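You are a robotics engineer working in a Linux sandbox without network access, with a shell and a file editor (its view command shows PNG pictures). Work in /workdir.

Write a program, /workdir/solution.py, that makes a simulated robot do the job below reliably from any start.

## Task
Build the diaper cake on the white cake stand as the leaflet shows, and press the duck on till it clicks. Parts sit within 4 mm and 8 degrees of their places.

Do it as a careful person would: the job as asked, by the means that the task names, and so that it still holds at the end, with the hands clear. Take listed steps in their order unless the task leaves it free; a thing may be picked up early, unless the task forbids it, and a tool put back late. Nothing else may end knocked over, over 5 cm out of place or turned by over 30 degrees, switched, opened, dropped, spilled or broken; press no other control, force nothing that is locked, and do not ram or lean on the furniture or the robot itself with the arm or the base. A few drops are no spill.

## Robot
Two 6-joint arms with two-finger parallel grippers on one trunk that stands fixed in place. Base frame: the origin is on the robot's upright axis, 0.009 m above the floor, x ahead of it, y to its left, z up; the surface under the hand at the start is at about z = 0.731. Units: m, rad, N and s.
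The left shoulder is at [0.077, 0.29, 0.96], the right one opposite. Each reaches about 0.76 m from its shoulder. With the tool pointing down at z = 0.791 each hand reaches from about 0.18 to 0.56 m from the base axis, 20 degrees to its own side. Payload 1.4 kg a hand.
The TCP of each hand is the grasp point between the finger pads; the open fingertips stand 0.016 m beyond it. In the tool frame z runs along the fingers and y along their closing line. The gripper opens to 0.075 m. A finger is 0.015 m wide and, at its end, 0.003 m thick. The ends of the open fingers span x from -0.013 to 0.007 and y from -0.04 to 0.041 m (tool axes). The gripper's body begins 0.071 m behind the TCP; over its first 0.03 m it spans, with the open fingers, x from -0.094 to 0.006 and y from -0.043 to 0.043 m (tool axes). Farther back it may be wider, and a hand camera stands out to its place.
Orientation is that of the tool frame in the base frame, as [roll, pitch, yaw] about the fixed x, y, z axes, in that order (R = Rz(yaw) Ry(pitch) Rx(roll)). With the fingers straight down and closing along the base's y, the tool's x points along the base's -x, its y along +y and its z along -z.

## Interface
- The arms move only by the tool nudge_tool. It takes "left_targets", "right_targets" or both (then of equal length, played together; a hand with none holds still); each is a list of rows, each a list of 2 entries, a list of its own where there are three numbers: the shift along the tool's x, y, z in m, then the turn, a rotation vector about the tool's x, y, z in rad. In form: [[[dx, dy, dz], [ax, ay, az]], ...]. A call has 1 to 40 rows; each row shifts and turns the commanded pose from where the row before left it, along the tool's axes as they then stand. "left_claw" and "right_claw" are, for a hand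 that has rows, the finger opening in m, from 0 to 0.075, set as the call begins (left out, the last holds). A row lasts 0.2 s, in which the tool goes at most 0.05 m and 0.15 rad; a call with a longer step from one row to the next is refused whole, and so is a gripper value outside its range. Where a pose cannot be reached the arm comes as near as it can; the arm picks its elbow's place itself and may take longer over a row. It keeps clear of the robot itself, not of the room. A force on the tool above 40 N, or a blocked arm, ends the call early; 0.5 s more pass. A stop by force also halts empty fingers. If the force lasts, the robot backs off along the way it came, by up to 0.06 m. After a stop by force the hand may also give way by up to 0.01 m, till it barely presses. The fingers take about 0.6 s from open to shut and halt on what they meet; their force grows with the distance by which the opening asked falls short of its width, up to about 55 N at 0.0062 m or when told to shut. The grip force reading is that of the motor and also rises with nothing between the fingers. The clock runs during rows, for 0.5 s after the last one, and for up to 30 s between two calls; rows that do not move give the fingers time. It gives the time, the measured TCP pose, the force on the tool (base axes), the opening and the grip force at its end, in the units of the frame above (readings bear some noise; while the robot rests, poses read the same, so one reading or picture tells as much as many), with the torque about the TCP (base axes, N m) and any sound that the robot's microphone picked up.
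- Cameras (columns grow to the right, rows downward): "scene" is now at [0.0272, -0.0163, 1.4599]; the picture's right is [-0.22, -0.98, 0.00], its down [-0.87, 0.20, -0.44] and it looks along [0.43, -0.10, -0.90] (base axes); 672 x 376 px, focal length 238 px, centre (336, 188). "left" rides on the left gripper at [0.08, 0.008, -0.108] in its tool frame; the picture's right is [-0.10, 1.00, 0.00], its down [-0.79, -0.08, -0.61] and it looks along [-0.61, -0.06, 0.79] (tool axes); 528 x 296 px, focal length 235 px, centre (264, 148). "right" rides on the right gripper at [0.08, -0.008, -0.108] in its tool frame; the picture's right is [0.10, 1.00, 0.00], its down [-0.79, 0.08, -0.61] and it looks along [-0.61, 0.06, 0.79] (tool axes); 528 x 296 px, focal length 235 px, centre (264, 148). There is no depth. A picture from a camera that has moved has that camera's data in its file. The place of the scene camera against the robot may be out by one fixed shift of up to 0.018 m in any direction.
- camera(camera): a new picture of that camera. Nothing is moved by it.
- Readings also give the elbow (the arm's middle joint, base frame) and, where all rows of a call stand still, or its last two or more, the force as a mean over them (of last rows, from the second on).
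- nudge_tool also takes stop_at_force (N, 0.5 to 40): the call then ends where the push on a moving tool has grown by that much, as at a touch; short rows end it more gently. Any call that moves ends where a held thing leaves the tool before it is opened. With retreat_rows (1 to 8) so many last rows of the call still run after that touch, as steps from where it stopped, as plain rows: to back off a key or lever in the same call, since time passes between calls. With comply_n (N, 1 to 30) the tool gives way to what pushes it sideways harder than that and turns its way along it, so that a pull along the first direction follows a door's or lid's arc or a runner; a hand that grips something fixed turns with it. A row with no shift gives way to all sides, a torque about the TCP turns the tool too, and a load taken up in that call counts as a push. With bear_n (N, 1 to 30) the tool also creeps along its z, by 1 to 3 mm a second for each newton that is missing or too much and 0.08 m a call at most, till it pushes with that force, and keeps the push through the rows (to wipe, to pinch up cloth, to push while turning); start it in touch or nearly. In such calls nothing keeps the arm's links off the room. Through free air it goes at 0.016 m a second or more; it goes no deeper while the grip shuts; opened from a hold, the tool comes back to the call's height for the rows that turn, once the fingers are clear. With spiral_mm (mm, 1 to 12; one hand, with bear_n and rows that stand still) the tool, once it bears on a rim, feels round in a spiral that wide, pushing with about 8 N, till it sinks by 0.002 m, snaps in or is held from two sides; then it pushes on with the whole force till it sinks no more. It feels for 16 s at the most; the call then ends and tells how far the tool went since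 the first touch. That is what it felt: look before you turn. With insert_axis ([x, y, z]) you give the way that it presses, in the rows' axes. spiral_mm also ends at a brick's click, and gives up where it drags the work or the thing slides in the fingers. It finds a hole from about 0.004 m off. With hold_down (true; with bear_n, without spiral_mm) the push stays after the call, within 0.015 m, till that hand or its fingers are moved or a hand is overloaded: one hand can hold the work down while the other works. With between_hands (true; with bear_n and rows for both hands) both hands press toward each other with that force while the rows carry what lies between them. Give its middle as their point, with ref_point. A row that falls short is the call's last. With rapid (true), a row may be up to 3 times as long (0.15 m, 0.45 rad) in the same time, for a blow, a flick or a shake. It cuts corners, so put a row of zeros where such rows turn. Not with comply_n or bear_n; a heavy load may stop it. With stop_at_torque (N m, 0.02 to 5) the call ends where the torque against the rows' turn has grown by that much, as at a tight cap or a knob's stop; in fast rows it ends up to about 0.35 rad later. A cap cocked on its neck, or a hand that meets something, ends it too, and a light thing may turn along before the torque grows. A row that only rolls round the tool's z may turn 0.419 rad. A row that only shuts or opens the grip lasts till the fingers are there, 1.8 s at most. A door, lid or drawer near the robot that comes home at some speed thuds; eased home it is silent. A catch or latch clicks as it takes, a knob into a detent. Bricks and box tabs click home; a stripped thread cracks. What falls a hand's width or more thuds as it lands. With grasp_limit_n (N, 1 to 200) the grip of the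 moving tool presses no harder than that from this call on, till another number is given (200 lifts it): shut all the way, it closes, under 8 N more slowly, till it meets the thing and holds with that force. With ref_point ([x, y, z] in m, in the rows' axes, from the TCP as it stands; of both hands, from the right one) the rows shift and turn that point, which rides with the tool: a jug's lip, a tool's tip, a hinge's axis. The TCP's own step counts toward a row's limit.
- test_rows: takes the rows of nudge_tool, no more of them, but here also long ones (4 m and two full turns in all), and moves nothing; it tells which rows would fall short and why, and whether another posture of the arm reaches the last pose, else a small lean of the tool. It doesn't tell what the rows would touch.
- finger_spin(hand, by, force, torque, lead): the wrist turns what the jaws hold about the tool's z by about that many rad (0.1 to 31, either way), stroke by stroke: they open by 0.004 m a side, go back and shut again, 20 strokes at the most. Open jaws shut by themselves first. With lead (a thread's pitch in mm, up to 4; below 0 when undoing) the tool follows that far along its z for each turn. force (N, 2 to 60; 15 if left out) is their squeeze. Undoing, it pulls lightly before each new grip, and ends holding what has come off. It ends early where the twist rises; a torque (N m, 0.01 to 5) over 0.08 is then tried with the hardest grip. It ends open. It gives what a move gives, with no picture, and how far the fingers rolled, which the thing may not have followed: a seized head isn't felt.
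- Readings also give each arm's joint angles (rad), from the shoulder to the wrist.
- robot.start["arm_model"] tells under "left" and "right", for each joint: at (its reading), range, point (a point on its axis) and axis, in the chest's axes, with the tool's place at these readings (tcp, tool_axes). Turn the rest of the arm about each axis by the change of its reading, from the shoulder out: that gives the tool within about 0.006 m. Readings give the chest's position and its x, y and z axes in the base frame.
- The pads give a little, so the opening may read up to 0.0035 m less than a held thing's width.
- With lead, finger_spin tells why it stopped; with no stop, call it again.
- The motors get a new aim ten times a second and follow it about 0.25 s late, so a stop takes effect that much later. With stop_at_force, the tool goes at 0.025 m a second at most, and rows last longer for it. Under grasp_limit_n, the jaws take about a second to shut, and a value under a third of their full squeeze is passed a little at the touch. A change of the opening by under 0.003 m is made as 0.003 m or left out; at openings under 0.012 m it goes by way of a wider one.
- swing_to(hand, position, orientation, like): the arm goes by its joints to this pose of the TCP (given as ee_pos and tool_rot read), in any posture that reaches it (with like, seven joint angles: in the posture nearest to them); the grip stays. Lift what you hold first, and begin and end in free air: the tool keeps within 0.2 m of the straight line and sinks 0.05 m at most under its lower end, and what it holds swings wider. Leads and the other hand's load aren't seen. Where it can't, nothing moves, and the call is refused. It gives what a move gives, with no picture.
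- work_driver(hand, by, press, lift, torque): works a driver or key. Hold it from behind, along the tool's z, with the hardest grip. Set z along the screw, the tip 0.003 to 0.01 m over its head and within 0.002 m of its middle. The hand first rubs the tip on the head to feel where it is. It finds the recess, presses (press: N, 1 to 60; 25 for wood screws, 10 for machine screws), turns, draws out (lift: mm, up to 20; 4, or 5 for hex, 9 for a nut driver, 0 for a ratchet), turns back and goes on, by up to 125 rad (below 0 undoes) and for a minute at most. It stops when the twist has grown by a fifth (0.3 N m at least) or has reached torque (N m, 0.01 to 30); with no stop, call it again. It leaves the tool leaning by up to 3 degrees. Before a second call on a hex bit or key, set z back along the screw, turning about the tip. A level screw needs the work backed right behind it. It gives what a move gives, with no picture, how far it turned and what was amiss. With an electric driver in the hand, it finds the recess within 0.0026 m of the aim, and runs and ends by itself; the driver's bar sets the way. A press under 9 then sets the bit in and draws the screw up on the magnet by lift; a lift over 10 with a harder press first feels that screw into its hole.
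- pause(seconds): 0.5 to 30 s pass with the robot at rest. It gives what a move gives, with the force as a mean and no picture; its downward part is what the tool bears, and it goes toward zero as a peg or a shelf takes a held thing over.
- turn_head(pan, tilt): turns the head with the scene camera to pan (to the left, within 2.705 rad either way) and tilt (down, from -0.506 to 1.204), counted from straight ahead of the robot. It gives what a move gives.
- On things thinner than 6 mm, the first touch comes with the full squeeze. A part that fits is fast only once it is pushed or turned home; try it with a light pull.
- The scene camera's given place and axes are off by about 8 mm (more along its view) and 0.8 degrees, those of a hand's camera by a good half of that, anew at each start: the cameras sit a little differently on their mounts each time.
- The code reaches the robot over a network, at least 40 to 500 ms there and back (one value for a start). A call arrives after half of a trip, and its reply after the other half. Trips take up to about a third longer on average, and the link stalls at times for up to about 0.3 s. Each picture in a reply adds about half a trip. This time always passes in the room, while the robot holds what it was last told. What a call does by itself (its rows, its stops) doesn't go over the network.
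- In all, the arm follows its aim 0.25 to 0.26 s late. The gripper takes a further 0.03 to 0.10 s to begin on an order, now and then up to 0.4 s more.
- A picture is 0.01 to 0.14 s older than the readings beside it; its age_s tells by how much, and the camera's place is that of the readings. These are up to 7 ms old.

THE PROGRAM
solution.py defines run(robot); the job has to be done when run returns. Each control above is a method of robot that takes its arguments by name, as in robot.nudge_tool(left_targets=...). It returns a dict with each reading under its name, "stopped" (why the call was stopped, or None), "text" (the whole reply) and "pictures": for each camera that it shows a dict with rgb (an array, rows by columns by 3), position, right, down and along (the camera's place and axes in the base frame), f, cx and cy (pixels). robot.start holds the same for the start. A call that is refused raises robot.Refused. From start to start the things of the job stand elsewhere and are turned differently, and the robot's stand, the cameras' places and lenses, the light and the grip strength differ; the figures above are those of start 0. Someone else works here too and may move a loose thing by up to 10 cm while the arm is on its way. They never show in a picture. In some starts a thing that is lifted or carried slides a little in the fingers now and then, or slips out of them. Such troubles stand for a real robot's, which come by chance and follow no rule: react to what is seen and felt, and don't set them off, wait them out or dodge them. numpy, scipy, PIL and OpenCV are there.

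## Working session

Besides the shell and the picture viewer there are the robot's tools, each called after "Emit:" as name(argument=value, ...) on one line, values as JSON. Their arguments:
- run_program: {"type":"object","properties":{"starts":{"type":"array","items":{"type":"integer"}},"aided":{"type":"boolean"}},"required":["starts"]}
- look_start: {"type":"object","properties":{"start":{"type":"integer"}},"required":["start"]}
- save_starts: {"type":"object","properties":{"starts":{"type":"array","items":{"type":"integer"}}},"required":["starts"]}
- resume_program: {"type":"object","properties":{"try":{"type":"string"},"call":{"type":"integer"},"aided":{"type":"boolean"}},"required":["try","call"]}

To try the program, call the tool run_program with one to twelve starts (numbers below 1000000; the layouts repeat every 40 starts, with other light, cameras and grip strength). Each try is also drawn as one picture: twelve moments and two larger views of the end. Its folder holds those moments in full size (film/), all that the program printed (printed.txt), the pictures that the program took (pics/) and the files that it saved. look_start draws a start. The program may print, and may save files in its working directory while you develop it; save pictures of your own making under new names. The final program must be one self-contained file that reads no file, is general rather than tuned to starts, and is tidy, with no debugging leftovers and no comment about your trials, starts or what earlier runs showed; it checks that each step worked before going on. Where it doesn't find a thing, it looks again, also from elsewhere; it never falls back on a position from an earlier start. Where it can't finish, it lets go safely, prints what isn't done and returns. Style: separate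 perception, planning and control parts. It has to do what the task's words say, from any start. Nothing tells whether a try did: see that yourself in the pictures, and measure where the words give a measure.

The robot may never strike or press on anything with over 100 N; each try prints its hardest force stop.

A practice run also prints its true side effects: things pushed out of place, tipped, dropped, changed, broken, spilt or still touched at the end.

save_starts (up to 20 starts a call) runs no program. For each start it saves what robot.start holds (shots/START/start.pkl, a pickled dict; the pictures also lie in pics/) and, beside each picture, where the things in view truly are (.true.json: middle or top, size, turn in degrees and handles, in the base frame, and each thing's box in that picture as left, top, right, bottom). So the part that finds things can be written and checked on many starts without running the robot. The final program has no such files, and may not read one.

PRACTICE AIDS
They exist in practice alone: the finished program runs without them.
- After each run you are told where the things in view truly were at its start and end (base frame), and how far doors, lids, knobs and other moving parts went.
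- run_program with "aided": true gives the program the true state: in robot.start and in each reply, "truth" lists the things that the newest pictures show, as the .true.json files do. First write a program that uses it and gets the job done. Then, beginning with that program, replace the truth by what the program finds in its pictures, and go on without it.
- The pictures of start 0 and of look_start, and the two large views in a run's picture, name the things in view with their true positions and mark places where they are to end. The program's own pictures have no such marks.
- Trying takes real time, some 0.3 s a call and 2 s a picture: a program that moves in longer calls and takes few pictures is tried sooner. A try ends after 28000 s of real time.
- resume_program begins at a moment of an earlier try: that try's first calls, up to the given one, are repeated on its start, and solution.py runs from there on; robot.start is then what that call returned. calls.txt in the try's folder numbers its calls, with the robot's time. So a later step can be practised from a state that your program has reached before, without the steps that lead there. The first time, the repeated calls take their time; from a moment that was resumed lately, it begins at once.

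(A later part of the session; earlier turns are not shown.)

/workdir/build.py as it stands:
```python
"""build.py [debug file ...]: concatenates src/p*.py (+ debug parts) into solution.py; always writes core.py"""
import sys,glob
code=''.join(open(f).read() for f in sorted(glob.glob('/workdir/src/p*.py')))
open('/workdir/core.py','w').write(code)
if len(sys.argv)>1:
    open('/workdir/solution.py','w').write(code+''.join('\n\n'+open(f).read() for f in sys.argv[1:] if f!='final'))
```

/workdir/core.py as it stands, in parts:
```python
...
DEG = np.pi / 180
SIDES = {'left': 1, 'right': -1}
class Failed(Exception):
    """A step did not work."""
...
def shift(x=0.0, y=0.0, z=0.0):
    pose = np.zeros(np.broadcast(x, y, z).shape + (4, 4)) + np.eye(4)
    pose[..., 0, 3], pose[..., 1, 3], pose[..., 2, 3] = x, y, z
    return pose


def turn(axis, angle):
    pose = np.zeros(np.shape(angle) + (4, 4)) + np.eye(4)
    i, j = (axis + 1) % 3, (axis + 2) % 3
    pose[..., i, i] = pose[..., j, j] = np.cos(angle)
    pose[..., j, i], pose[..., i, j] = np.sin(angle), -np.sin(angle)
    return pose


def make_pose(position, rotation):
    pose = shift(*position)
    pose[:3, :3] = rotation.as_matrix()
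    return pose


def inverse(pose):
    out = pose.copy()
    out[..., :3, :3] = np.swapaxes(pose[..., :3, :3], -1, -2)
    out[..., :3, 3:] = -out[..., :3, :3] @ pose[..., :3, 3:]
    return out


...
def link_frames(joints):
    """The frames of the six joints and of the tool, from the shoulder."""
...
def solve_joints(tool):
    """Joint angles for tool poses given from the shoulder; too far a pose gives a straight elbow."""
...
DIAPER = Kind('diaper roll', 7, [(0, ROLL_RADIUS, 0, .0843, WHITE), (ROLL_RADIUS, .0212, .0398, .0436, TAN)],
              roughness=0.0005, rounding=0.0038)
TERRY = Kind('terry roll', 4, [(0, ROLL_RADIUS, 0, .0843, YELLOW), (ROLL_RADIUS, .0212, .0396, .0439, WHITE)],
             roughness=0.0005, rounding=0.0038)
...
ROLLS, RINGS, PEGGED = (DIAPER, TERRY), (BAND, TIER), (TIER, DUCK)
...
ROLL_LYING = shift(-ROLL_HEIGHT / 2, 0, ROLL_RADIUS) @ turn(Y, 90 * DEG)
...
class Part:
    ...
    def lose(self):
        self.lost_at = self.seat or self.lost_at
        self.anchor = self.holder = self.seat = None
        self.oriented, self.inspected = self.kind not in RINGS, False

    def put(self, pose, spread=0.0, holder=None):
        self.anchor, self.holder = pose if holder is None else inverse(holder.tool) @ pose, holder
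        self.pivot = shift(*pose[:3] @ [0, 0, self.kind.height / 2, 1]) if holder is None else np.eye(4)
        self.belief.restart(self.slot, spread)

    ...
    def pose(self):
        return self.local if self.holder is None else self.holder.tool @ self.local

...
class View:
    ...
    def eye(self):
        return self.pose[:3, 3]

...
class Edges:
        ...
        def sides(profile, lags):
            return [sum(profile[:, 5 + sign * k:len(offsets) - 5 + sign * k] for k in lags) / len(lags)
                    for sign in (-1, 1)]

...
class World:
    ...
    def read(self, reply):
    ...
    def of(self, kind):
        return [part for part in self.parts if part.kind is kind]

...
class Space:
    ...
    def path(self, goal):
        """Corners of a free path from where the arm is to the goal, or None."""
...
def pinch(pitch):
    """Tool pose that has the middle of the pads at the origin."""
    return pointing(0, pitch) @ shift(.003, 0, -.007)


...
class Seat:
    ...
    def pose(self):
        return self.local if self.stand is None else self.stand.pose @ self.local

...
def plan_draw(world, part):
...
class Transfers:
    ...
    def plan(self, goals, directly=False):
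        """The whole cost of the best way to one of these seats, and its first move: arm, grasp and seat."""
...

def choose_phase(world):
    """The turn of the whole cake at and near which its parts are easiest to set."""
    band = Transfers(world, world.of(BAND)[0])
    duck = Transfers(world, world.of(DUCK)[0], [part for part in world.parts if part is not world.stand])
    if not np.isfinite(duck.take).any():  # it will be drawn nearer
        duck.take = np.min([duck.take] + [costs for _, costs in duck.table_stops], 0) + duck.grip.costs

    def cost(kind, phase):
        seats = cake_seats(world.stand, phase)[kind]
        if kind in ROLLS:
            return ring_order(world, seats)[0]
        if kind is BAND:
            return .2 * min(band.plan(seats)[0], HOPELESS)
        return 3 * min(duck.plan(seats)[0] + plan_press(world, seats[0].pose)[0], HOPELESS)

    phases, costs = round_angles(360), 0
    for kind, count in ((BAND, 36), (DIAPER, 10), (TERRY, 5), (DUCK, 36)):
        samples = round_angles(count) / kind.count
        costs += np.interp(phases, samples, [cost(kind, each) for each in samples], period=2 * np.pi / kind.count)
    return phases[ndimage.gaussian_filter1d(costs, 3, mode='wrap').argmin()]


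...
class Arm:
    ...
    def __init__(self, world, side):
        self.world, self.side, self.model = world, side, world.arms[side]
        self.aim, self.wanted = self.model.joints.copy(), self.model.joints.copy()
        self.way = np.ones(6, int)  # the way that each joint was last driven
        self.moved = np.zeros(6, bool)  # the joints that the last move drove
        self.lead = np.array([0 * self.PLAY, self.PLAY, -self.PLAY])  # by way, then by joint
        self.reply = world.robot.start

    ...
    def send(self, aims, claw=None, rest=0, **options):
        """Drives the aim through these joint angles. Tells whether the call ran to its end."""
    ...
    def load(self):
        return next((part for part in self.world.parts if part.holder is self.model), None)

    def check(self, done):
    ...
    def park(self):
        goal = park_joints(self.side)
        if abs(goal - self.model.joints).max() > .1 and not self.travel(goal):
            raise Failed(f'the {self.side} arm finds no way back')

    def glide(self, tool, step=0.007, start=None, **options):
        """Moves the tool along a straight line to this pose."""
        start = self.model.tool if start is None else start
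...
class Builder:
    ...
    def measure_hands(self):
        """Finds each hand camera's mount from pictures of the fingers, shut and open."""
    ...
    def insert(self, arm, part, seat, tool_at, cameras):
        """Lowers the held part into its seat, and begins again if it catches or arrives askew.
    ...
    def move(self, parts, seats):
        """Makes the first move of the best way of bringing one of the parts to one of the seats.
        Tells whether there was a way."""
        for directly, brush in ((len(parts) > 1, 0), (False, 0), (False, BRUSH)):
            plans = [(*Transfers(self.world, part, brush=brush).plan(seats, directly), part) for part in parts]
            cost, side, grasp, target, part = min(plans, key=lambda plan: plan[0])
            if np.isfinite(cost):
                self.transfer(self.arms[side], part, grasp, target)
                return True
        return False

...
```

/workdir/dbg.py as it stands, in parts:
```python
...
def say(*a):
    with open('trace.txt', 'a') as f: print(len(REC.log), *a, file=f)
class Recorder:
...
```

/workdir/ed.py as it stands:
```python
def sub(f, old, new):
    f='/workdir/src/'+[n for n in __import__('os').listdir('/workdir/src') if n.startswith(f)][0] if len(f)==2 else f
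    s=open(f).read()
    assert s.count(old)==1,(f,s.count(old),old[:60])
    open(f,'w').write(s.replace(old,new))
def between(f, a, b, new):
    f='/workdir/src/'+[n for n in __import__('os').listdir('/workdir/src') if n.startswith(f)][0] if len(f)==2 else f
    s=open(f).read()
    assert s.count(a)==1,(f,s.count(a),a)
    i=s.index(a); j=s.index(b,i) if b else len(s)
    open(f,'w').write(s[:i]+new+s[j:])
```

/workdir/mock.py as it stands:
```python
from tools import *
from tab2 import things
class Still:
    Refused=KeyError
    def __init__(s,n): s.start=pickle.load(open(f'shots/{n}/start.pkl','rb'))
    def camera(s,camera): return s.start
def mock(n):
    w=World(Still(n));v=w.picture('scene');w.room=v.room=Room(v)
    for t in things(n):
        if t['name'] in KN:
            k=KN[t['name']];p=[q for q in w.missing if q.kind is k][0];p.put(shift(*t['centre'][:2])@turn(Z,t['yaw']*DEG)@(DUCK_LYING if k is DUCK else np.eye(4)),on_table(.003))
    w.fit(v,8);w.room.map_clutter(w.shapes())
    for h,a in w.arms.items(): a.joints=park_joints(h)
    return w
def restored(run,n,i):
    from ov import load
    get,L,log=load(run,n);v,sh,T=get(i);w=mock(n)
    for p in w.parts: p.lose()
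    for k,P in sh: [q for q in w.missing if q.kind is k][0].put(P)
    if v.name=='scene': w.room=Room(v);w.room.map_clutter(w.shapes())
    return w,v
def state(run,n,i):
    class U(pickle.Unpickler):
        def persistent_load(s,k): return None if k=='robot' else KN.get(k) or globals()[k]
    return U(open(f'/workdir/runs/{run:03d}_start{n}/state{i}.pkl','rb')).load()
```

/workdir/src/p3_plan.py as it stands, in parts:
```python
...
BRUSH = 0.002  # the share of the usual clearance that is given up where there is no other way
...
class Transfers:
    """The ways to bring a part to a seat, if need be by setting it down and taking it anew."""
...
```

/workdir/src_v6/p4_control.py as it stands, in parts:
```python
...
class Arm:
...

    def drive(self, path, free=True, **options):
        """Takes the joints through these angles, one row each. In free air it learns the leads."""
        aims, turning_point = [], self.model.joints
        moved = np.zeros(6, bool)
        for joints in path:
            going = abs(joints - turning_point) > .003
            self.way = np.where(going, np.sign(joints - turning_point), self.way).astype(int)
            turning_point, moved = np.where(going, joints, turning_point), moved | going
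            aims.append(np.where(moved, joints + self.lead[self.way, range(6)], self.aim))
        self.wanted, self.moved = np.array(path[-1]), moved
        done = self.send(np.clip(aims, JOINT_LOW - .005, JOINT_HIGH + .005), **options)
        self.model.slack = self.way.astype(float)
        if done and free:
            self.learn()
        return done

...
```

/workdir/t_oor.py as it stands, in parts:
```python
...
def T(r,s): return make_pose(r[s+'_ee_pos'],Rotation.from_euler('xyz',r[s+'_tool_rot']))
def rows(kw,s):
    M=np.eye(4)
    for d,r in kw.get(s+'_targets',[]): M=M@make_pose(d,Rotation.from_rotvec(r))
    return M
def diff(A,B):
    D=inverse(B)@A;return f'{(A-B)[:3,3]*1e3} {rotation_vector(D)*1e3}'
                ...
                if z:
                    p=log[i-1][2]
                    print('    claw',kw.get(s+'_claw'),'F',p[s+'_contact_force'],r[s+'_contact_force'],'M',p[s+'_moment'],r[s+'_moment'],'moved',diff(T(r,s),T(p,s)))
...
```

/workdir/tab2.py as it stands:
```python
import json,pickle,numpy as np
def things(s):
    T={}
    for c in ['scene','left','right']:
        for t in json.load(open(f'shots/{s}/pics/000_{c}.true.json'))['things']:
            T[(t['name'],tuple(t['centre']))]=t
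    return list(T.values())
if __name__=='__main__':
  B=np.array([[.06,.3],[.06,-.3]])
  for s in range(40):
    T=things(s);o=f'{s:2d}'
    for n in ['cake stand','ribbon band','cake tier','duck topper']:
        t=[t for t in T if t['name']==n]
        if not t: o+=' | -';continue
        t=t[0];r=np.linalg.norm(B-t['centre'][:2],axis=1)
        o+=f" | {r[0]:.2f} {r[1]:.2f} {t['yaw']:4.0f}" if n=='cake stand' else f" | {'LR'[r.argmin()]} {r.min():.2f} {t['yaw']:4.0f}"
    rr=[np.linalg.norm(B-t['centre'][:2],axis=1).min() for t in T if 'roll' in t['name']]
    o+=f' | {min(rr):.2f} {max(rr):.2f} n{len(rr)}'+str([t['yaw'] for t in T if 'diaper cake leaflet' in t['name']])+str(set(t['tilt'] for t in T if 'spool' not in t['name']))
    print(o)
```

```bash
cd /workdir && sed -i "s/p=log\[i-1\]\[2\]/p=[x[2] for x in log[:i] if x[0]!='camera'][-1]/" t_oor.py && python t_oor.py | tail -n +13 | cut -c1-210; cat > t_oor2.py <<'EOF'
exec(open('t_oor.py').read().split('tot=0')[0])
# residual of measured against the integrated command, call by call
import sys
run,n,s,a,b=sys.argv[1:6]
log,_=pickle.load(open(f'runs/{int(run):03d}_start{n}/log.pkl','rb'))
start=None
sh=shift(.06,.3*SIDES[s],.96)
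M=np.eye(4);out=[]
for i,(name,kw,r) in enumerate(log):
    if s+'_targets' in kw:
        M=M@rows(kw,s);out.append((i+1,M,T(r,s),kw.get(s+'_claw'),r))
import json
p=json.load(open(f'runs/{int(run):03d}_start{n}/pics/000_{s}.json'))
def cam(p): return make_pose(p['position'],Rotation.from_matrix(np.transpose([p['right'],p['down'],p['along']])))
f=sorted(glob.glob(f'runs/{int(run):03d}_start{n}/pics/*_{s}.json'),key=lambda f:int(f.split('/')[-1].split('_')[0]))[1]
T0=cam(p)@inverse(cam(json.load(open(f))))@out[0][2]
for i,M,Tm,claw,r in out:
    if int(a)<=i<=int(b): print(i,(solve_joints(inverse(sh)@T0@M)-solve_joints(inverse(sh)@Tm)).round(3)*1e3,diff(T0@M,Tm),claw and round(claw,3),r[s+'_contact_force'])
EOF
python t_oor2.py 49 1101 right 398 416;python t_oor2.py 44 233 right 74 90
```

```text
044_start233 83 right ZERO row 1 (row 1: the arm can't take that pose from this posture; short by 0.0 m and 0.07 rad)
    claw 0.075 F [1.0, -3.2, 11.7] [-0.3, 0.5, 1.2] M [-0.72, 0.59, 0.21] [0.01, 0.03, -0.02] moved [ 0.1 -0.1  1.7] [ 2.1 -2.8  2.9]
      implied cmd - meas [-0.6 -2.5 -9.5] [-0.4  8.5 -2.9]
049_start1101 411 right ZERO ow 1 (row 1: the arm can't take that pose from this posture; short by 0.0 m and 0.052 rad)
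    claw 0.029 F [-3.8, -4.2, 4.4] [0.5, -0.4, 0.7] M [-0.19, 0.06, -0.03] [0.01, 0.02, 0.02] moved [ 1.9 -0.9  1.3] [ 7.  -1.   0.1]
      implied cmd - meas [-13.2  -4.9 -23.2] [ -4.6   7.8 -19.3]
      implied cmd - meas [-11.   -8.3 -19.5] [3.8 6.7 9.3]
      implied cmd - meas [-14.9  -2.  -19.3] [ -8.4   2.7 -15.9]
90508
398 [ -0.  -2.  22. -18.  10.  -6.] [-1.4 -2.1 -4.7] [10.2 -0.5 -6.1] None [1.2, 0.6, -1.1]
399 [  0.  -3.  38. -31.  10.  -5.] [-2.1 -1.6 -7.9] [10.5  0.8 -5.7] None [-3.2, -0.2, 0.2]
400 [  0.  -9.  24. -14.  11.  -3.] [-1.5 -1.8 -1.6] [10.8 -0.6 -3.6] None [3.9, 1.5, -0.8]
401 [ -0.  -9.  39. -33.   9.  -6.] [-1.1 -2.  -4.4] [ 8.9 -4.8 -4.7] None [-5.4, 0.5, 0.5]
402 [ 0. -5.  4. 10. 11.  3.] [-2.1 -1.4  0.3] [12.3  6.3 -0.3] 0.0 [6.4, 0.5, -0.5]
403 [ -1. -29.   1.  -2.   7.   2.] [ 4.6 -1.7 19.2] [  1.8 -29.5  11.3] None [-8.5, -0.7, -1.2]
405 [  5.  29. -18.  -3.  -5.  -1.] [-1.   4.3 -9.5] [-11.6   5.8  -0.5] None [0.6, 1.0, 1.9]
406 [ 5. 19. -5. -7. -6. -2.] [-2.6  2.8 -7.8] [-11.9   3.6  -2.5] None [0.5, 0.2, 1.0]
408 [  8.  16. -12.  -8.  -0.   2.] [-1.7  5.  -3.8] [-5.7 -3.4 -4.2] None [-1.5, -2.1, 1.1]
409 [  4.  26. -10.   8.   3.   9.] [ -3.9  -0.5 -12.7] [-7.6 22.2 14. ] None [-4.2, -5.2, 3.6]
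410 [  6.  37. -15.  23.  -3.  11.] [ -7.8  -1.4 -18.9] [-20.8  38.7  22.4] None [-3.8, -4.2, 4.4]
411 [  8.  39. -15.  24.  -8.  11.] [ -9.7  -0.5 -20.2] [-27.8  39.8  22.2] 0.029 [0.5, -0.4, 0.7]
412 [ 137.   27. -133.  114.  123.   94.] [13.4 10.6 27.3] [ 51.1  14.5 -21.6] None [2.2, -1.1, 1.4]
414 [  -3.   70. -139.  115.  -20.  -12.] [7.3 9.  4.6] [-36.8  30.    2.5] 0.075 [-2.2, -2.6, -0.4]
416 [ 134.   25. -126.  105.  121.   95.] [13.5  9.7 26.6] [ 52.3   7.2 -20.5] None [0.6, -1.7, 1.8]
74 [  4.   5.   4. -90.   3.  -1.] [-1.3  1.1  8.5] [  4.7 -28.8  72.9] None [1.7, -0.6, 3.3]
75 [  6.   9.   2. -84.   4.  -5.] [-1.5  1.6  6.7] [  3.7 -25.9  63.1] None [1.5, 0.0, 2.5]
76 [  5.  17.   2. -94.   6. -11.] [-1.4  1.2  5.1] [  5.3 -26.9  59.6] None [1.4, 0.8, 2.5]
77 [  4.   4.   4. -89.   6.  -6.] [-1.4  0.6  8.9] [  7.1 -28.6  69.2] None [1.1, -0.1, 3.0]
78 [   4.    9.    6. -112.    6.   -4.] [-1.3  0.4  9.4] [  8.9 -34.6  86. ] None [2.1, 0.1, 3.0]
79 [   4.   28.    3. -125.    9.   -7.] [-1.1  0.7  4.2] [ 10.5 -33.6  80.8] None [2.6, -0.1, 4.3]
80 [   5.   38.    8. -119.    9.   -9.] [-2.3 -0.3 -2.3] [  8.6 -25.3  59. ] None [1.0, -3.2, 11.7]
83 [   5.   39.    9. -113.    7.   -4.] [-2.4 -0.2 -4. ] [  6.5 -22.4  56.1] 0.075 [-0.3, 0.5, 1.2]
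84 [ -93.  -18.  127.  -85. -101.  -45.] [ -7.7  -2.4 -30. ] [-52.6  21.3  35.6] None [0.8, 0.6, -2.3]
```

```bash
cd /workdir && ./tr.sh 49 1061 305 372 | grep -v -E "glide|settle"; cat > t_ly.py <<'EOF'
from mock import *
np.set_printoptions(precision=2,suppress=True,linewidth=200)
b=state(49,1061,369);w=b.world
p=[q for q in w.of(DIAPER) if not q.seat][0];print(p.pose,p.middle,w.stand.middle)
for br in (0,BRUSH):
    t=Transfers(w,p,brush=br);print(t.take.min(2))
    print(len(t.table_stops),[round(c.min(),1) for s,c in t.table_stops])
EOF
python t_ly.py; sed -n 232,262p src/p3_plan.py
```

```text
307 left all 238 0.96 part 17 1.00  [2.9 50.9 63.2] yaw 56 tilt 0.0 e [-0.1 -0.1 0.2] ty 4 t 0
308 right all 184 0.98 part 24 1.00  [3.2 50.7 63.2] yaw 56 tilt 0.0 e [0.2 -0.3 0.2] ty 4 t 0
308 RELEASED misfit 0.33  [3.2 50.7 63.2] yaw 56 tilt 0.0 e [0.2 -0.3 0.2] ty 4 t 0
308 PICK right diaper roll [459. -278. 42.] pitch 57 q [0. 0.3 2.6 -0.7 -0.1 -0.1] t=500 cpu=70
311 scene all 552 0.97 part 13 1.00  [-119.2 -193.3 42.1] yaw -31 tilt 0.0 e [-4.2 1.7 0.1] ty -146 t 0
312 right all 566 0.97 part 58 1.00  [-118.9 -193.7 42.1] yaw -31 tilt 0.0 e [-3.9 1.3 0.1] ty -146 t 0
319 grip (0, 15) 0.039 11.0
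321 right all 665 0.95 part 91 0.98  [-119.7 -194.1 68.7] yaw -31 tilt 0.2 e [-2.7 0.9 -0.3] ty -146 t 1
321 PLACE cake [-36.3 33.9 21. ] yaw 137
322 !! {'stopped': 'stopped in row 12 (right hand): the held thing left the tool; the commanded pose is now the measured one', 'heard': 'thud', 'stopped in row 12 (right 
322 FAILED the diaper roll has slipped out of the fingers
324 scene all 702 0.97 
324 scene all 0 0.00 
326 right all 396 0.96 
326 right all 0 0.00 
326 PICK right terry roll [535. -253. 42.] pitch 15 q [0.1 0.8 1.3 0.7 0. -0. ] t=527 cpu=74
328 scene all 525 0.94 part 41 1.00  [-42.7 -168.5 42.1] yaw -24 tilt 0.0 e [-3.7 0.5 -0.9] ty -54 t 0
329 right all 722 0.98 part 101 0.98  [-42.5 -168.4 42.1] yaw -24 tilt 0.0 e [-3.5 0.6 -0.9] ty -54 t 0
338 grip (0, 15) 0.0413 11.5
340 right all 699 0.97 part 129 0.99  [-45.8 -170.1 64.9] yaw -24 tilt 1.8 e [-2.8 0.9 -0.1] ty -54 t 2
340 PLACE table [410. 20. 0.] yaw 0
342 right all 358 0.98 part 133 0.99  [-169.4 101. 76.7] yaw 10 tilt 1.3 e [1.6 3. -0.3] ty -20 t 1
346 grip (np.float64(0.066),) 0.0662 0.1
349 right all 364 0.96 part 140 0.98  [-168.5 103. 42.1] yaw 10 tilt 0.0 e [1.5 3. -0.9] ty -20 t 0
349 RELEASED misfit 0.59  [-168.5 103. 42.1] yaw 10 tilt 0.0 e [1.5 3. -0.9] ty -20 t 0
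349 PICK right terry roll [559. -338. 42.] pitch 30 q [-0.1 0.7 1.6 0.3 -0. -0.1] t=558 cpu=76
351 scene all 615 0.97 part 48 0.98  [-17.7 -253.2 42.1] yaw -31 tilt 0.0 e [-4.7 -0.2 0.1] ty 56 t 0
352 right all 483 0.96 part 115 0.99  [-17.7 -252.9 42.1] yaw -31 tilt 0.0 e [-4.7 0.1 0.1] ty 56 t 0
358 grip (0, 15) 0.0413 13.3
360 right all 439 0.94 part 152 0.98  [-19.3 -251.9 70. ] yaw -31 tilt 0.2 e [-4.3 0.1 -0. ] ty 56 t 1
360 PLACE table [390. 130. 0.] yaw 0
362 right all 179 0.98 part 154 0.99  [-185.1 214.3 84. ] yaw 20 tilt 0.4 e [3.9 4.3 -1. ] ty 106 t 0
366 grip (np.float64(0.066),) 0.0662 0.1
369 right all 138 0.99 part 119 0.98  [-188.3 213. 42.1] yaw 20 tilt 0.0 e [3.7 3. -0.9] ty 106 t 0
369 RELEASED misfit 0.52  [-188.3 213. 42.1] yaw 20 tilt 0.0 e [3.7 3. -0.9] ty 106 t 0
369 FAILED no hand can bring the diaper roll to its place
371 scene all 710 0.97 part 33 1.00  [-188.5 213. 42.1] yaw 20 tilt 0.0 e [3.5 3. -0.9] ty 106 t 0
371 scene all 0 0.00 
371 FAILED no hand can bring the diaper roll to its place
372 scene all 710 0.97 part 32 1.00  [-188.7 212.9 42.1] yaw 20 tilt 0.0 e [3.3 2.9 -0.9] ty 106 t 0
372 scene all 0 0.00 
372 FAILED no hand can bring the diaper roll to its place
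[[ 0.   -0.89  0.45  0.41]
 [ 0.    0.45  0.89 -0.23]
 [-1.    0.    0.    0.02]
 [ 0.    0.    0.    1.  ]] [ 0.42 -0.19  0.02] [ 0.58 -0.08  0.1 ]
[[inf inf inf inf inf inf inf inf inf inf inf inf inf inf inf inf]
 [inf inf inf inf inf inf inf inf inf inf inf inf inf inf inf inf]]
10 [np.float64(4.1), np.float64(3.8), np.float64(2.9), np.float64(3.2), np.float64(3.1), np.float64(3.2), np.float64(0.2), np.float64(1.7), np.float64(0.2), np.float64(0.2)]
[[inf inf inf inf inf inf inf inf inf inf inf inf inf inf inf inf]
 [inf inf inf inf inf inf inf inf inf inf inf inf inf inf inf inf]]
10 [np.float64(4.1), np.float64(3.8), np.float64(2.9), np.float64(3.2), np.float64(3.1), np.float64(3.2), np.float64(0.2), np.float64(1.7), np.float64(0.2), np.float64(0.2)]
    if kind in ROLLS:
        pitches = np.array([0, 15, 30, 45, 57, 67, 74]) * DEG
        families = [(shift(z=kind.height - .013) @ pinch(pitch), .6 * pitch ** 2) for pitch in pitches[:-1]]
        families += [(shift(z=kind.height) @ bite(pitch, .013), 1 + .6 * pitch ** 2) for pitch in pitches]
        families += [(shift(z=kind.height - depth) @ pinch(pitch * DEG) @ shift(z=-short), cost)
                     for pitch, depth, short, cost in FAR_PINCHES]
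        if kind is TERRY:  # the last one is held from where its neighbours stand
            families += [(shift(z=kind.height) @ bite(pitch, .019, .0055), .7 + .6 * pitch ** 2)
                         for pitch in pitches[2:-1]]
        return Grip(families, TURNS >= 0, 2 * ROLL_RADIUS, .068, 15, (.025, .047))
    if kind in RINGS:
        wall = shift(kind.tubes[-1][0] - .0014, 0, kind.height - .013)
        families = [(wall @ turn(Z, way) @ shift(.0055 * np.tan(pitch)) @ pinch(pitch), pitch ** 2)
                    for pitch in np.array([0, 15, 30, 42, 52, 60]) * DEG for way in (-90 * DEG, 90 * DEG)]
        return Grip(families, abs(wrap(TURNS - BOW)) * kind.radius > .045, .005, .03, 25, (.001, .014))
    # The duck is held by chest and rump, with the finger's edge just under its tail.
    under_tail = {-150: .001, -135: .002, -120: .001, -105: 0, -90: 0, -75: 0, -60: .001, 70: -.011, 80: -.0095,
                  90: -.008, 100: -.0065, 110: -.0055, 120: -.005, 130: -.0045, 140: -.0045, 150: -.004, 160: -.004}
    families = [(shift(z=.03) @ turn(Z, -90 * DEG) @ pointing(0, pitch * DEG) @ shift(-contact, 0, -.0065),
                 (abs(contact + .003) / .0065) ** 4) for pitch, contact in under_tail.items()]
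    # Held by head and socket, it can only be turned round on the table.
    families += [(inverse(DUCK_LYING) @ shift(.008, -.001, .016) @ turn(Z, way) @ pinch(pitch), 2)
                 for pitch in np.array([0, 20, 35, 42, 48]) * DEG
                 for way in np.array([-5, 10, 25, 175, 190, 205]) * DEG]
    families += [(mirrored(tool), cost) for tool, cost in families]
    # Standing on the table, it can only be held by its flanks.
    families += [(shift(z=.03) @ turn(Z, way) @ pinch(pitch), 12)
                 for pitch in np.array([0, 20, 35, 48]) * DEG for way in (0, np.pi)]
    return Grip(families, TURNS == 0, .066, WIDE_OPEN, 20, (.03, .072))
```

```bash
cd /workdir && grep -n "^class Part" -A42 src/p1_see.py
```

```text
142:class Part:
143-    """A part, with its pose in the world or, while held, in the holder's tool frame."""
144-
145-    def __init__(self, belief, kind):
146-        self.belief, self.kind = belief, kind
147-        self.slot = belief.new_slot(np.zeros(6))
148-        self.anchor = self.pivot = self.holder = None
149-        self.seat = None  # its place in the cake, while it is there
150-        self.lost_at = None  # the seat at which it went missing
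151-        self.oriented = kind not in RINGS  # a ring's yaw is known only once its bow is seen
152-        self.inspected = False  # whether a ring's bow has been looked for since it was set down
153-        self.placings = 0
154-
155-    def lose(self):
156-        self.lost_at = self.seat or self.lost_at
157-        self.anchor = self.holder = self.seat = None
158-        self.oriented, self.inspected = self.kind not in RINGS, False
159-
160-    def put(self, pose, spread=0.0, holder=None):
161-        self.anchor, self.holder = pose if holder is None else inverse(holder.tool) @ pose, holder
162-        self.pivot = shift(*pose[:3] @ [0, 0, self.kind.height / 2, 1]) if holder is None else np.eye(4)
163-        self.belief.restart(self.slot, spread)
164-
165-    def loosen(self, spread):
166-        self.belief.loosen([self.slot], spread)
167-
168-    @property
169-    def local(self):
170-        return displaced(self.pivot, self.belief.mean[self.slot]) @ inverse(self.pivot) @ self.anchor
171-
172-    @property
173-    def pose(self):
174-        return self.local if self.holder is None else self.holder.tool @ self.local
175-
176-    @property
177-    def middle(self):
178-        return self.pose[:3] @ [0, 0, self.kind.height / 2, 1]
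179-
180-    @property
181-    def doubt(self):
182-        """How it can have moved unnoticed: between the pads, or on its support."""
183-        if self.holder:
184-            return np.array([.006, .0005, .006, .02, .15, .02]) if self.kind is not DUCK else all_ways(.004, .15)
```

```bash
cd /workdir && python - <<'EOF'
import sys; sys.path.insert(0,'/workdir')
from ed import *
sub('p3', '''def choose_phase(world):''', '''def choose_top(world, roll):
    """A roll's ends are alike: of a lying one, that which is easier to grasp becomes the top."""
    def cost(anchor):
        roll.anchor = anchor
        return Transfers(world, roll, brush=BRUSH).take.min()

    roll.anchor = min([roll.anchor, roll.anchor @ shift(z=roll.kind.height) @ turn(X, np.pi)], key=cost)


def choose_phase(world):''')
sub('p5', '''        for directly, brush in (''', '''        for part in parts:
            if part.kind in ROLLS and part.pose[Z, Z] < .5:
                choose_top(self.world, part)
        for directly, brush in (''')
sub('p4', '''        self.lead = np.array([0 * self.PLAY, self.PLAY, -self.PLAY])  # by way, then by joint
''', '''        self.lead = np.outer([0, 1, -1], self.PLAY)  # by way, then by joint
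        self.aim_known = True  # not after the robot has changed it
''')
sub('p4', '''                self.wanted = self.model.joints.copy()
                self.aim = self.wanted + (0 if self.reply['stopped'] else self.lead[self.way, range(6)])
                return False
        return True
''', '''                self.wanted, self.aim_known = self.model.joints.copy(), False
                if self.reply['stopped'] or len(aims):
                    self.aim = self.wanted + (0 if self.reply['stopped'] else self.way * self.PLAY)
                    return False
                aimed, reached = link_frames(np.array([self.aim, self.wanted]))[:, 6]
                aimed[:3, :3] = reached[:3, :3]  # as it lets go, the robot gives up a wound-up turn
                self.aim = solve_joints(aimed)
        return True

    def find_aim(self):
        """Measures the aim and the leads in free air, by running up to it from both sides."""
        aim, ends = self.aim, []
        for way in (1, -1):
            self.check(self.send(aim - way * np.array([[.03], [.06], [.06], [.04], [.02], [.01], [0]]), rest=1))
            ends.append(self.model.joints)
        self.lead = np.outer([0, 1, -1], np.clip((ends[1] - ends[0]) / 2, self.PLAY / 2, 2 * self.PLAY))
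        self.aim, self.way, self.aim_known = np.mean(ends, 0), -np.ones(6, int), True
        self.model.slack = self.way.astype(float)
''')
sub('p4', '''            raise Failed(f'the {self.side} arm finds no way back')
''', '''            raise Failed(f'the {self.side} arm finds no way back')
        if not self.aim_known:
            self.find_aim()
''')
EOF
python build.py; cat > t_ly2.py <<'EOF'
from mock import *
b=state(49,1061,369);w=b.world
p=[q for q in w.of(DIAPER) if not q.seat][0];choose_top(w,p);print(Transfers(w,p).plan(b.seats[DIAPER])[:2])
for q in w.parts:
    if q is not p: q.lose()
w.room.field=w.room.field*0+1
for y in (-.3,0):
  for x in np.arange(.2,.8,.05):
    row=''
    for yaw in range(0,180,15):
        p.put(shift(x,y)@turn(Z,yaw*DEG)@ROLL_LYING);choose_top(w,p);c=Transfers(w,p,brush=BRUSH).take.min()
        row+=' %4.1f'%c if np.isfinite(c) else ' rake' if np.isfinite(plan_draw(w,p).cost) else '    -'
    print(y,round(x,2),row)
EOF
python t_ly2.py
cat > e13.py <<'EOF'
def run(robot):
    b = Builder(Recorder(robot)); b.measure_hands(); rng = np.random.default_rng(0)
    for a in b.arms.values():
        for k in range(3):
            true = a.aim.copy()
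            if k == 2: a.aim = a.aim + rng.normal(size=6) * .03
            a.find_aim(); say(a.side, k, (a.aim - true) * 1e3, a.lead[1] * 1e3); a.aim = true
EOF
python build.py dbg.py e13.py
```

```text
(np.float64(6.808998470602554), 'right')
-0.3 0.2   0.8  0.8  0.8  0.8  0.8  2.9 14.0  3.0  0.8  0.8  0.8  0.8
-0.3 0.25   0.9  0.9  0.8  0.8  0.8  0.8  0.8  0.8  0.8  0.8  0.8  0.9
-0.3 0.3   1.1  1.1  1.0  0.9  0.8  0.8  0.9  0.8  0.8  0.9  1.0  1.1
-0.3 0.35   1.3  1.3  1.2  1.1  1.0  0.9  0.9  0.9  1.0  1.1  1.2  1.3
-0.3 0.4   2.8  2.7  2.3  1.4  1.1  1.0  0.9  0.9  1.1  1.4  2.4  2.7
-0.3 0.45     -    -  5.0  3.2  1.2  1.0  0.9  1.0  1.2  3.3  5.1    -
-0.3 0.5     -    -    - 10.2  1.3  1.0  1.1  1.0  1.3 10.2    -    -
-0.3 0.55     -    -    - 27.9  1.4  1.1  2.2  1.1  1.5 32.7    -    -
-0.3 0.6     -    -    -    -  1.5  2.6  5.3  2.6  1.6    -    -    -
-0.3 0.65  rake rake rake rake  1.8  7.3 12.5  7.0  1.8 rake rake rake
-0.3 0.7  rake rake rake rake  5.6 21.5 rake 21.5  5.6 rake rake rake
-0.3 0.75  rake rake rake rake rake rake rake rake rake rake rake rake
-0.3 0.8  rake rake rake rake rake rake rake rake rake rake rake rake
0 0.2   1.1  1.0  0.9  1.0  1.3  8.9    -  6.9  1.4  1.0  0.9  0.9
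0 0.25   1.3  1.2  1.0  1.0  1.1  2.3  2.8  2.1  1.1  1.0  0.9  1.0
0 0.3   2.6  1.6  1.2  1.0  1.1  1.6  4.0  1.5  1.1  1.0  1.0  1.3
0 0.35   4.4  1.5  1.0  1.1  1.0  1.3  4.7  1.3  1.0  1.0  1.2  2.1
0 0.4  21.9  1.5  1.1  1.2  1.0  1.2  5.4  1.2  1.0  1.1  1.1  1.6
0 0.45     -  2.4  1.1  1.6  1.6  1.2  2.9  1.2  1.4  1.4  1.2  3.2
0 0.5     -  8.5  1.3  2.8  3.5  1.5  2.1  1.3  3.2  2.7  1.3 15.3
0 0.55  rake rake  1.6  4.8 10.4  3.6  1.8  3.1 10.1  3.9  1.6 rake
0 0.6  rake rake  3.2 10.6 rake 11.3  3.1 10.5 21.8 10.3  3.5 rake
0 0.65  rake rake 11.8 rake rake rake 15.1 23.3 rake rake 12.4 rake
0 0.7  rake rake rake rake rake rake rake rake rake rake rake rake
0 0.75  rake rake rake rake rake rake rake rake rake rake rake rake
0 0.8     -    -    -    -    -    -    -    -    -    -    -    -
```

Emit:
run_program(starts=[1019,1061,1101], aided=true)

```text
start 1019: the program ran to its end; ended at 47 s after 22 calls; force stops 0; side effects: none; picture: runs/050_start1019/film.png
truly, at the start (base frame, m): cake stand middle [0.517, -0.23, 0.84], turned -84.0 degrees; ribbon band middle [0.638, -0.008, 0.758], turned -96.0 degrees; cake tier middle [0.726, -0.399, 0.757], turned -179.0 degrees; diaper roll middle [0.507, 0.083, 0.777], turned 152.0 degrees; diaper roll middle [0.503, 0.01, 0.777], turned -12.0 degrees; diaper roll middle [0.449, 0.193, 0.777], turned 123.0 degrees; diaper roll middle [0.434, 0.068, 0.777], turned -40.0 degrees; diaper roll middle [0.525, 0.27, 0.777], turned -17.0 degrees; diaper roll middle [0.552, 0.194, 0.777], turned 157.0 degrees; diaper roll middle [0.639, 0.167, 0.777], turned -7.0 degrees; terry roll middle [0.295, -0.556, 0.777], turned 77.0 degrees; terry roll middle [0.464, -0.485, 0.777], turned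 71.0 degrees; terry roll middle [0.319, -0.287, 0.777], turned -160.0 degrees; terry roll middle [0.335, -0.127, 0.777], turned 16.0 degrees; duck topper middle [0.461, -0.598, 0.751], turned 124.0 degrees; wide purple spool middle [0.532, 0.469, 0.769], turned -9.0 degrees
truly, at the end (base frame, m): cake stand middle [0.517, -0.23, 0.84], turned -84.0 degrees; ribbon band middle [0.638, -0.008, 0.758], turned -96.0 degrees; cake tier middle [0.726, -0.399, 0.757], turned -179.0 degrees; diaper roll middle [0.507, 0.083, 0.777], turned 152.0 degrees; diaper roll middle [0.503, 0.01, 0.777], turned -12.0 degrees; diaper roll middle [0.449, 0.193, 0.777], turned 123.0 degrees; diaper roll middle [0.434, 0.068, 0.777], turned -40.0 degrees; diaper roll middle [0.525, 0.27, 0.777], turned -17.0 degrees; diaper roll middle [0.552, 0.194, 0.777], turned 157.0 degrees; diaper roll middle [0.639, 0.167, 0.777], turned -7.0 degrees; terry roll middle [0.295, -0.556, 0.777], turned 77.0 degrees; terry roll middle [0.464, -0.485, 0.777], turned 71.0 degrees; terry roll middle [0.319, -0.287, 0.777], turned -160.0 degrees; terry roll middle [0.335, -0.127, 0.777], turned 16.0 degrees; duck topper middle [0.461, -0.598, 0.751], turned 124.0 degrees

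start 1061: the program ran to its end; ended at 42 s after 22 calls; force stops 0; side effects: none; picture: runs/050_start1061/film.png
truly, at the start (base frame, m): cake stand middle [0.574, -0.078, 0.846], turned -74.0 degrees; ribbon band middle [0.571, 0.134, 0.764], turned 9.0 degrees; cake tier middle [0.767, -0.27, 0.763], turned 59.0 degrees; diaper roll middle [0.459, -0.273, 0.783], turned -146.0 degrees; diaper roll middle [0.372, -0.034, 0.783], turned 87.0 degrees; diaper roll middle [0.415, 0.203, 0.783], turned 122.0 degrees; diaper roll middle [0.375, 0.278, 0.783], turned -10.0 degrees; diaper roll middle [0.454, 0.075, 0.783], turned -28.0 degrees; diaper roll middle [0.595, 0.306, 0.783], turned -87.0 degrees; diaper roll middle [0.359, 0.117, 0.783], turned 119.0 degrees; terry roll middle [0.535, -0.247, 0.783], turned -54.0 degrees; terry roll middle [0.582, -0.454, 0.783], turned -83.0 degrees; terry roll middle [0.561, -0.331, 0.783], turned 56.0 degrees; terry roll middle [0.502, -0.428, 0.783], turned -175.0 degrees; duck topper middle [0.785, -0.423, 0.758], turned 155.0 degrees; wide purple spool middle [0.332, 0.55, 0.775], turned 12.0 degrees
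truly, at the end (base frame, m): cake stand middle [0.574, -0.078, 0.846], turned -74.0 degrees; ribbon band middle [0.571, 0.134, 0.764], turned 9.0 degrees; cake tier middle [0.767, -0.27, 0.763], turned 59.0 degrees; diaper roll middle [0.459, -0.273, 0.783], turned -146.0 degrees; diaper roll middle [0.372, -0.034, 0.783], turned 87.0 degrees; diaper roll middle [0.415, 0.203, 0.783], turned 122.0 degrees; diaper roll middle [0.375, 0.278, 0.783], turned -10.0 degrees; diaper roll middle [0.454, 0.075, 0.783], turned -28.0 degrees; diaper roll middle [0.595, 0.306, 0.783], turned -87.0 degrees; diaper roll middle [0.359, 0.117, 0.783], turned 119.0 degrees; terry roll middle [0.535, -0.247, 0.783], turned -54.0 degrees; terry roll middle [0.582, -0.454, 0.783], turned -83.0 degrees; terry roll middle [0.561, -0.331, 0.783], turned 56.0 degrees; terry roll middle [0.502, -0.428, 0.783], turned -175.0 degrees; duck topper middle [0.785, -0.423, 0.758], turned 155.0 degrees; wide purple spool middle [0.332, 0.55, 0.775], turned 12.0 degrees

start 1101: the program ran to its end; ended at 49 s after 22 calls; force stops 0; side effects: none; picture: runs/050_start1101/film.png
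truly, at the start (base frame, m): cake stand middle [0.574, -0.078, 0.854], turned -74.0 degrees; ribbon band middle [0.571, 0.134, 0.772], turned 9.0 degrees; cake tier middle [0.767, -0.27, 0.771], turned 59.0 degrees; diaper roll middle [0.459, -0.273, 0.792], turned -146.0 degrees; diaper roll middle [0.372, -0.034, 0.792], turned 87.0 degrees; diaper roll middle [0.415, 0.203, 0.792], turned 122.0 degrees; diaper roll middle [0.375, 0.278, 0.792], turned -10.0 degrees; diaper roll middle [0.454, 0.075, 0.792], turned -28.0 degrees; diaper roll middle [0.595, 0.306, 0.792], turned -87.0 degrees; diaper roll middle [0.359, 0.117, 0.792], turned 119.0 degrees; terry roll middle [0.535, -0.247, 0.792], turned -54.0 degrees; terry roll middle [0.582, -0.454, 0.792], turned -83.0 degrees; terry roll middle [0.561, -0.331, 0.792], turned 56.0 degrees; terry roll middle [0.502, -0.428, 0.792], turned -175.0 degrees; duck topper middle [0.785, -0.423, 0.766], turned 155.0 degrees
truly, at the end (base frame, m): cake stand middle [0.574, -0.078, 0.854], turned -74.0 degrees; ribbon band middle [0.571, 0.134, 0.772], turned 9.0 degrees; cake tier middle [0.767, -0.27, 0.771], turned 59.0 degrees; diaper roll middle [0.459, -0.273, 0.792], turned -146.0 degrees; diaper roll middle [0.372, -0.034, 0.792], turned 87.0 degrees; diaper roll middle [0.415, 0.203, 0.792], turned 122.0 degrees; diaper roll middle [0.375, 0.278, 0.792], turned -10.0 degrees; diaper roll middle [0.454, 0.075, 0.792], turned -28.0 degrees; diaper roll middle [0.595, 0.306, 0.792], turned -87.0 degrees; diaper roll middle [0.359, 0.117, 0.792], turned 119.0 degrees; terry roll middle [0.535, -0.247, 0.792], turned -54.0 degrees; terry roll middle [0.582, -0.454, 0.792], turned -83.0 degrees; terry roll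 middle [0.561, -0.331, 0.792], turned 56.0 degrees; terry roll middle [0.502, -0.428, 0.792], turned -175.0 degrees; duck topper middle [0.785, -0.423, 0.766], turned 155.0 degrees; wide purple spool middle [0.332, 0.55, 0.784], turned 12.0 degrees
```

```bash
cd /workdir && cat runs/050*/trace.txt
```

```text
12 left 0 [-0.3  3.7 -1.7  1.9  1.5  0.6] [ 4.8  6.  10.1  8.8  7.5  6.1]
14 left 1 [ 1.8  2.2  0.2  1.5  1.  -0.1] [ 7.7  6.   9.   9.8 10.5  7.7]
16 left 2 [ 1.2 -0.5  4.7 -1.8  1.7  1.1] [ 7.1  7.   6.3  9.7 10.2  9. ]
18 right 0 [ 2.5  4.  -1.4 -1.4  4.8  1. ] [ 5.6  6.  10.7  6.1  7.6  4.7]
20 right 1 [-0.2  2.2  0.  -0.1  1.2  0.1] [5.9 6.9 8.1 7.9 7.6 6.2]
22 right 2 [-4.6  4.7 -4.5  2.  -2.6 -2.9] [ 7.3  6.  11.1  6.9  9.9  6.6]
12 left 0 [ 0.3  4.3 -0.7  0.5  2.2  0.3] [ 3.6  6.   6.5 11.   5.4  7.7]
14 left 1 [-1.3  7.4 -5.3 -0.4  1.  -4.8] [8.  8.2 7.5 9.3 8.6 9.3]
16 left 2 [ 0.5  3.6 -2.1  1.2  2.3 -1.1] [ 7.7  6.  13.7  4.   8.6 11.2]
18 right 0 [ 4.5  1.1  0.7 -1.1  3.5  4. ] [ 4.4  6.  13.8  4.6  5.9  6.9]
20 right 1 [ 3.3  3.3 -3.2  5.   1.3  2.2] [ 4.9  6.  11.  10.2  7.7  8.2]
22 right 2 [ 0.3  6.4 -2.9  0.1 -0.  -1.7] [ 2.   8.7  5.5 14.4  3.5  6.6]
12 left 0 [-0.6  1.   2.4 -0.7  2.  -0.1] [ 2.   6.5 12.   6.5  3.5  5.6]
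14 left 1 [-0.8  4.6 -1.6  1.4 -1.   0.2] [ 8.   6.   9.2  7.8 12.3 10.6]
16 left 2 [-3.9  1.4  0.3  0.1 -4.1 -3.4] [ 3.2  7.9  5.5 12.   6.5  5.8]
18 right 0 [-1.6  0.2 -0.6  2.6 -0.7 -0.8] [ 6.4  6.5  8.4 12.5 10.7  6.4]
20 right 1 [ 1.1 -0.3  2.8 -1.9  1.1  0.2] [ 2.   6.3  5.5 13.5  3.5  3.1]
22 right 2 [ 0.4  0.3  1.4  1.5  0.5 -0.2] [ 8.   7.3  7.5 10.6 12.9 11.7]
```

```bash
cd /workdir && python - <<'EOF'
import sys; sys.path.insert(0,'/workdir')
from ed import *
sub('p3', '''        if kind is TERRY:  # the last one''', '''        # One that lies end on to the robot can only be reached with the hand leaning the other way.
        families += [(shift(z=kind.height - .013) @ pinch(pitch * DEG), 8) for pitch in (-32, -47, -65)]
        if kind is TERRY:  # the last one''')
between('p4', '    def find_aim(self):', '    def drive(', '''    def find_aim(self):
        """Finds the aim in free air, by running up to it from both sides."""
        aim, ends = self.aim, []
        for way in (1, -1):
            self.check(self.send(aim - way * np.array([[.03], [.06], [.06], [.04], [.02], [.01], [0]]), rest=1))
            ends.append(self.model.joints)
        self.aim, self.aim_known, self.lead = np.mean(ends, 0), True, np.outer([0, 1, -1], self.PLAY)
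        self.way, self.model.slack = -np.ones(6, int), -np.ones(6)

''')
EOF
grep -n "def drive" -B12 src/p4_control.py | head -30; python build.py; python t_ly2.py; cat e8.py e9.py; cat ed.py
```

```text
52-                self.aim = solve_joints(aimed)
53-        return True
54-
55-    def find_aim(self):
56-        """Finds the aim in free air, by running up to it from both sides."""
57-        aim, ends = self.aim, []
58-        for way in (1, -1):
59-            self.check(self.send(aim - way * np.array([[.03], [.06], [.06], [.04], [.02], [.01], [0]]), rest=1))
60-            ends.append(self.model.joints)
61-        self.aim, self.aim_known, self.lead = np.mean(ends, 0), True, np.outer([0, 1, -1], self.PLAY)
62-        self.way, self.model.slack = -np.ones(6, int), -np.ones(6)
63-
64:    def drive(self, path, free=True, **options):
(np.float64(6.808998470602554), 'right')
-0.3 0.2   0.8  0.8  0.8  0.8  0.8  2.9 14.0  3.0  0.8  0.8  0.8  0.8
-0.3 0.25   0.9  0.9  0.8  0.8  0.8  0.8  0.8  0.8  0.8  0.8  0.8  0.9
-0.3 0.3   1.1  1.1  1.0  0.9  0.8  0.8  0.9  0.8  0.8  0.9  1.0  1.1
-0.3 0.35   1.3  1.3  1.2  1.1  1.0  0.9  0.9  0.9  1.0  1.1  1.2  1.3
-0.3 0.4   2.8  2.7  2.3  1.4  1.1  1.0  0.9  0.9  1.1  1.4  2.4  2.7
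-0.3 0.45   8.3  8.3  5.0  3.2  1.2  1.0  0.9  1.0  1.2  3.3  5.1  8.3
-0.3 0.5   8.3  8.3  8.4  8.4  1.3  1.0  1.1  1.0  1.3  8.4  8.4  8.3
-0.3 0.55   8.3  8.3  8.4  8.4  1.4  1.1  2.2  1.1  1.5  8.4  8.4  8.3
-0.3 0.6   8.3  8.3  8.4  8.5  1.5  2.6  5.3  2.6  1.6  8.5  8.4  8.3
-0.3 0.65   8.5  8.5  8.5  8.6  1.8  7.3 12.5  7.0  1.8  8.6  8.5  8.5
-0.3 0.7   8.5  8.5  8.7 10.2  5.6 21.5 rake 21.5  5.6 10.5  8.7  8.5
-0.3 0.75   9.4 10.5 13.6 rake rake rake rake rake rake rake 13.8 10.8
-0.3 0.8  rake rake rake rake rake rake rake rake rake rake rake rake
0 0.2   1.1  1.0  0.9  1.0  1.3  8.9    -  6.9  1.4  1.0  0.9  0.9
0 0.25   1.3  1.2  1.0  1.0  1.1  2.3  2.8  2.1  1.1  1.0  0.9  1.0
0 0.3   2.6  1.6  1.2  1.0  1.1  1.6  4.0  1.5  1.1  1.0  1.0  1.3
0 0.35   4.4  1.5  1.0  1.1  1.0  1.3  4.7  1.3  1.0  1.0  1.2  2.1
0 0.4   8.4  1.5  1.1  1.2  1.0  1.2  5.4  1.2  1.0  1.1  1.1  1.6
0 0.45   8.4  2.4  1.1  1.6  1.6  1.2  2.9  1.2  1.4  1.4  1.2  3.2
0 0.5   8.4  8.4  1.3  2.8  3.5  1.5  2.1  1.3  3.2  2.7  1.3  8.4
0 0.55   8.5  8.4  1.6  4.8  8.5  3.6  1.8  3.1  8.5  3.9  1.6  8.5
0 0.6   8.5  8.5  3.2  8.5  8.5  8.9  3.1  9.1  8.6  8.5  3.5  8.5
0 0.65   9.0  8.6  8.6  8.7  9.7 13.4 15.1 15.5 11.3  8.9  8.7  8.8
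0 0.7  rake 20.2 rake rake rake rake rake rake rake rake rake rake
0 0.75  rake rake rake rake rake rake rake rake rake rake rake rake
0 0.8     -    -    -    -    -    -    -    -    -    -    -    -
def run(robot):
    b = Builder(robot); arm = b.arms['right']; rng = np.random.default_rng(1); out = []
    b.arms['left'].follow([[b.arms['left'].model.joints[0], .1, 1.6, 1.3, 0, 0], park_joints('left')])
    home = np.array([0.2, .45, 1.3, 1.1, 0, 0]); arm.follow([[arm.model.joints[0], .1, 1.6, 1.3, 0, 0], [.2, .1, 1.3, 1.1, 0, 0]])
    while len(out) < 700:
        x, y = rng.uniform(.17, .36), rng.uniform(-.6, .2)
        R = pointing(rng.uniform(-np.pi, np.pi), rng.choice([0, 0, 15, 30, 45, 60, 90]) * DEG)
        zs = np.linspace(.25, .02, 30)
        q = solve_joints(inverse(arm.model.nominal_shoulder) @ shift(x, y, zs) @ R)
        q = q[joint_room(q) > .01]
        if len(q) < 10 or abs(np.diff(q, axis=0)).max() > .2: continue
        far = np.r_[q[0, 0] * .3, .1, 1.2, q[0, 3:]]
        path = np.vstack([np.linspace(arm.aim, far, 5), np.linspace(far, q[0], 6)[1:-1], q])
        try: r = robot.test_rows(right_targets=arm.steps(path).round(7).tolist())
        except robot.Refused as e: r = {'text': 'refused ' + str(e)}
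        out.append((path[1:], r['text']))
    pickle.dump(out, open('body.pkl', 'wb'))
_init = Failed.__init__
Failed.__init__ = lambda s, *a: (say('FAILED', *a), _init(s, *a))[1]
hook(Builder, 'inspect', after=lambda b, o, p: p.kind not in ROLLS and say('BOW', p.oriented, state(b.world, p)))
hook(Builder, 'release', after=lambda b, o, arm, part, seat, c: say('RELEASED', f'misfit {seat.misfit(part):.2f}', state(b.world, part)))
MOST_SETBACKS = 5
def run(robot):
    robot = Recorder(robot); b = Builder(robot)
    def choose():
        w = b.world; w.stand.anchor = shift(*w.stand.anchor[:3, 3])
        b.seats = {DUCK: cake_seats(w.stand, choose_phase(w) + np.pi)[DUCK]}
    b.choose_seats = choose
    try: b.build()
    except Exception: print(traceback.format_exc()[-400:])
    robot.camera(camera='scene')
    robot.save()
def sub(f, old, new):
    f='/workdir/src/'+[n for n in __import__('os').listdir('/workdir/src') if n.startswith(f)][0] if len(f)==2 else f
    s=open(f).read()
    assert s.count(old)==1,(f,s.count(old),old[:60])
    open(f,'w').write(s.replace(old,new))
def between(f, a, b, new):
    f='/workdir/src/'+[n for n in __import__('os').listdir('/workdir/src') if n.startswith(f)][0] if len(f)==2 else f
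    s=open(f).read()
    assert s.count(a)==1,(f,s.count(a),a)
    i=s.index(a); j=s.index(b,i) if b else len(s)
    open(f,'w').write(s[:i]+new+s[j:])
```

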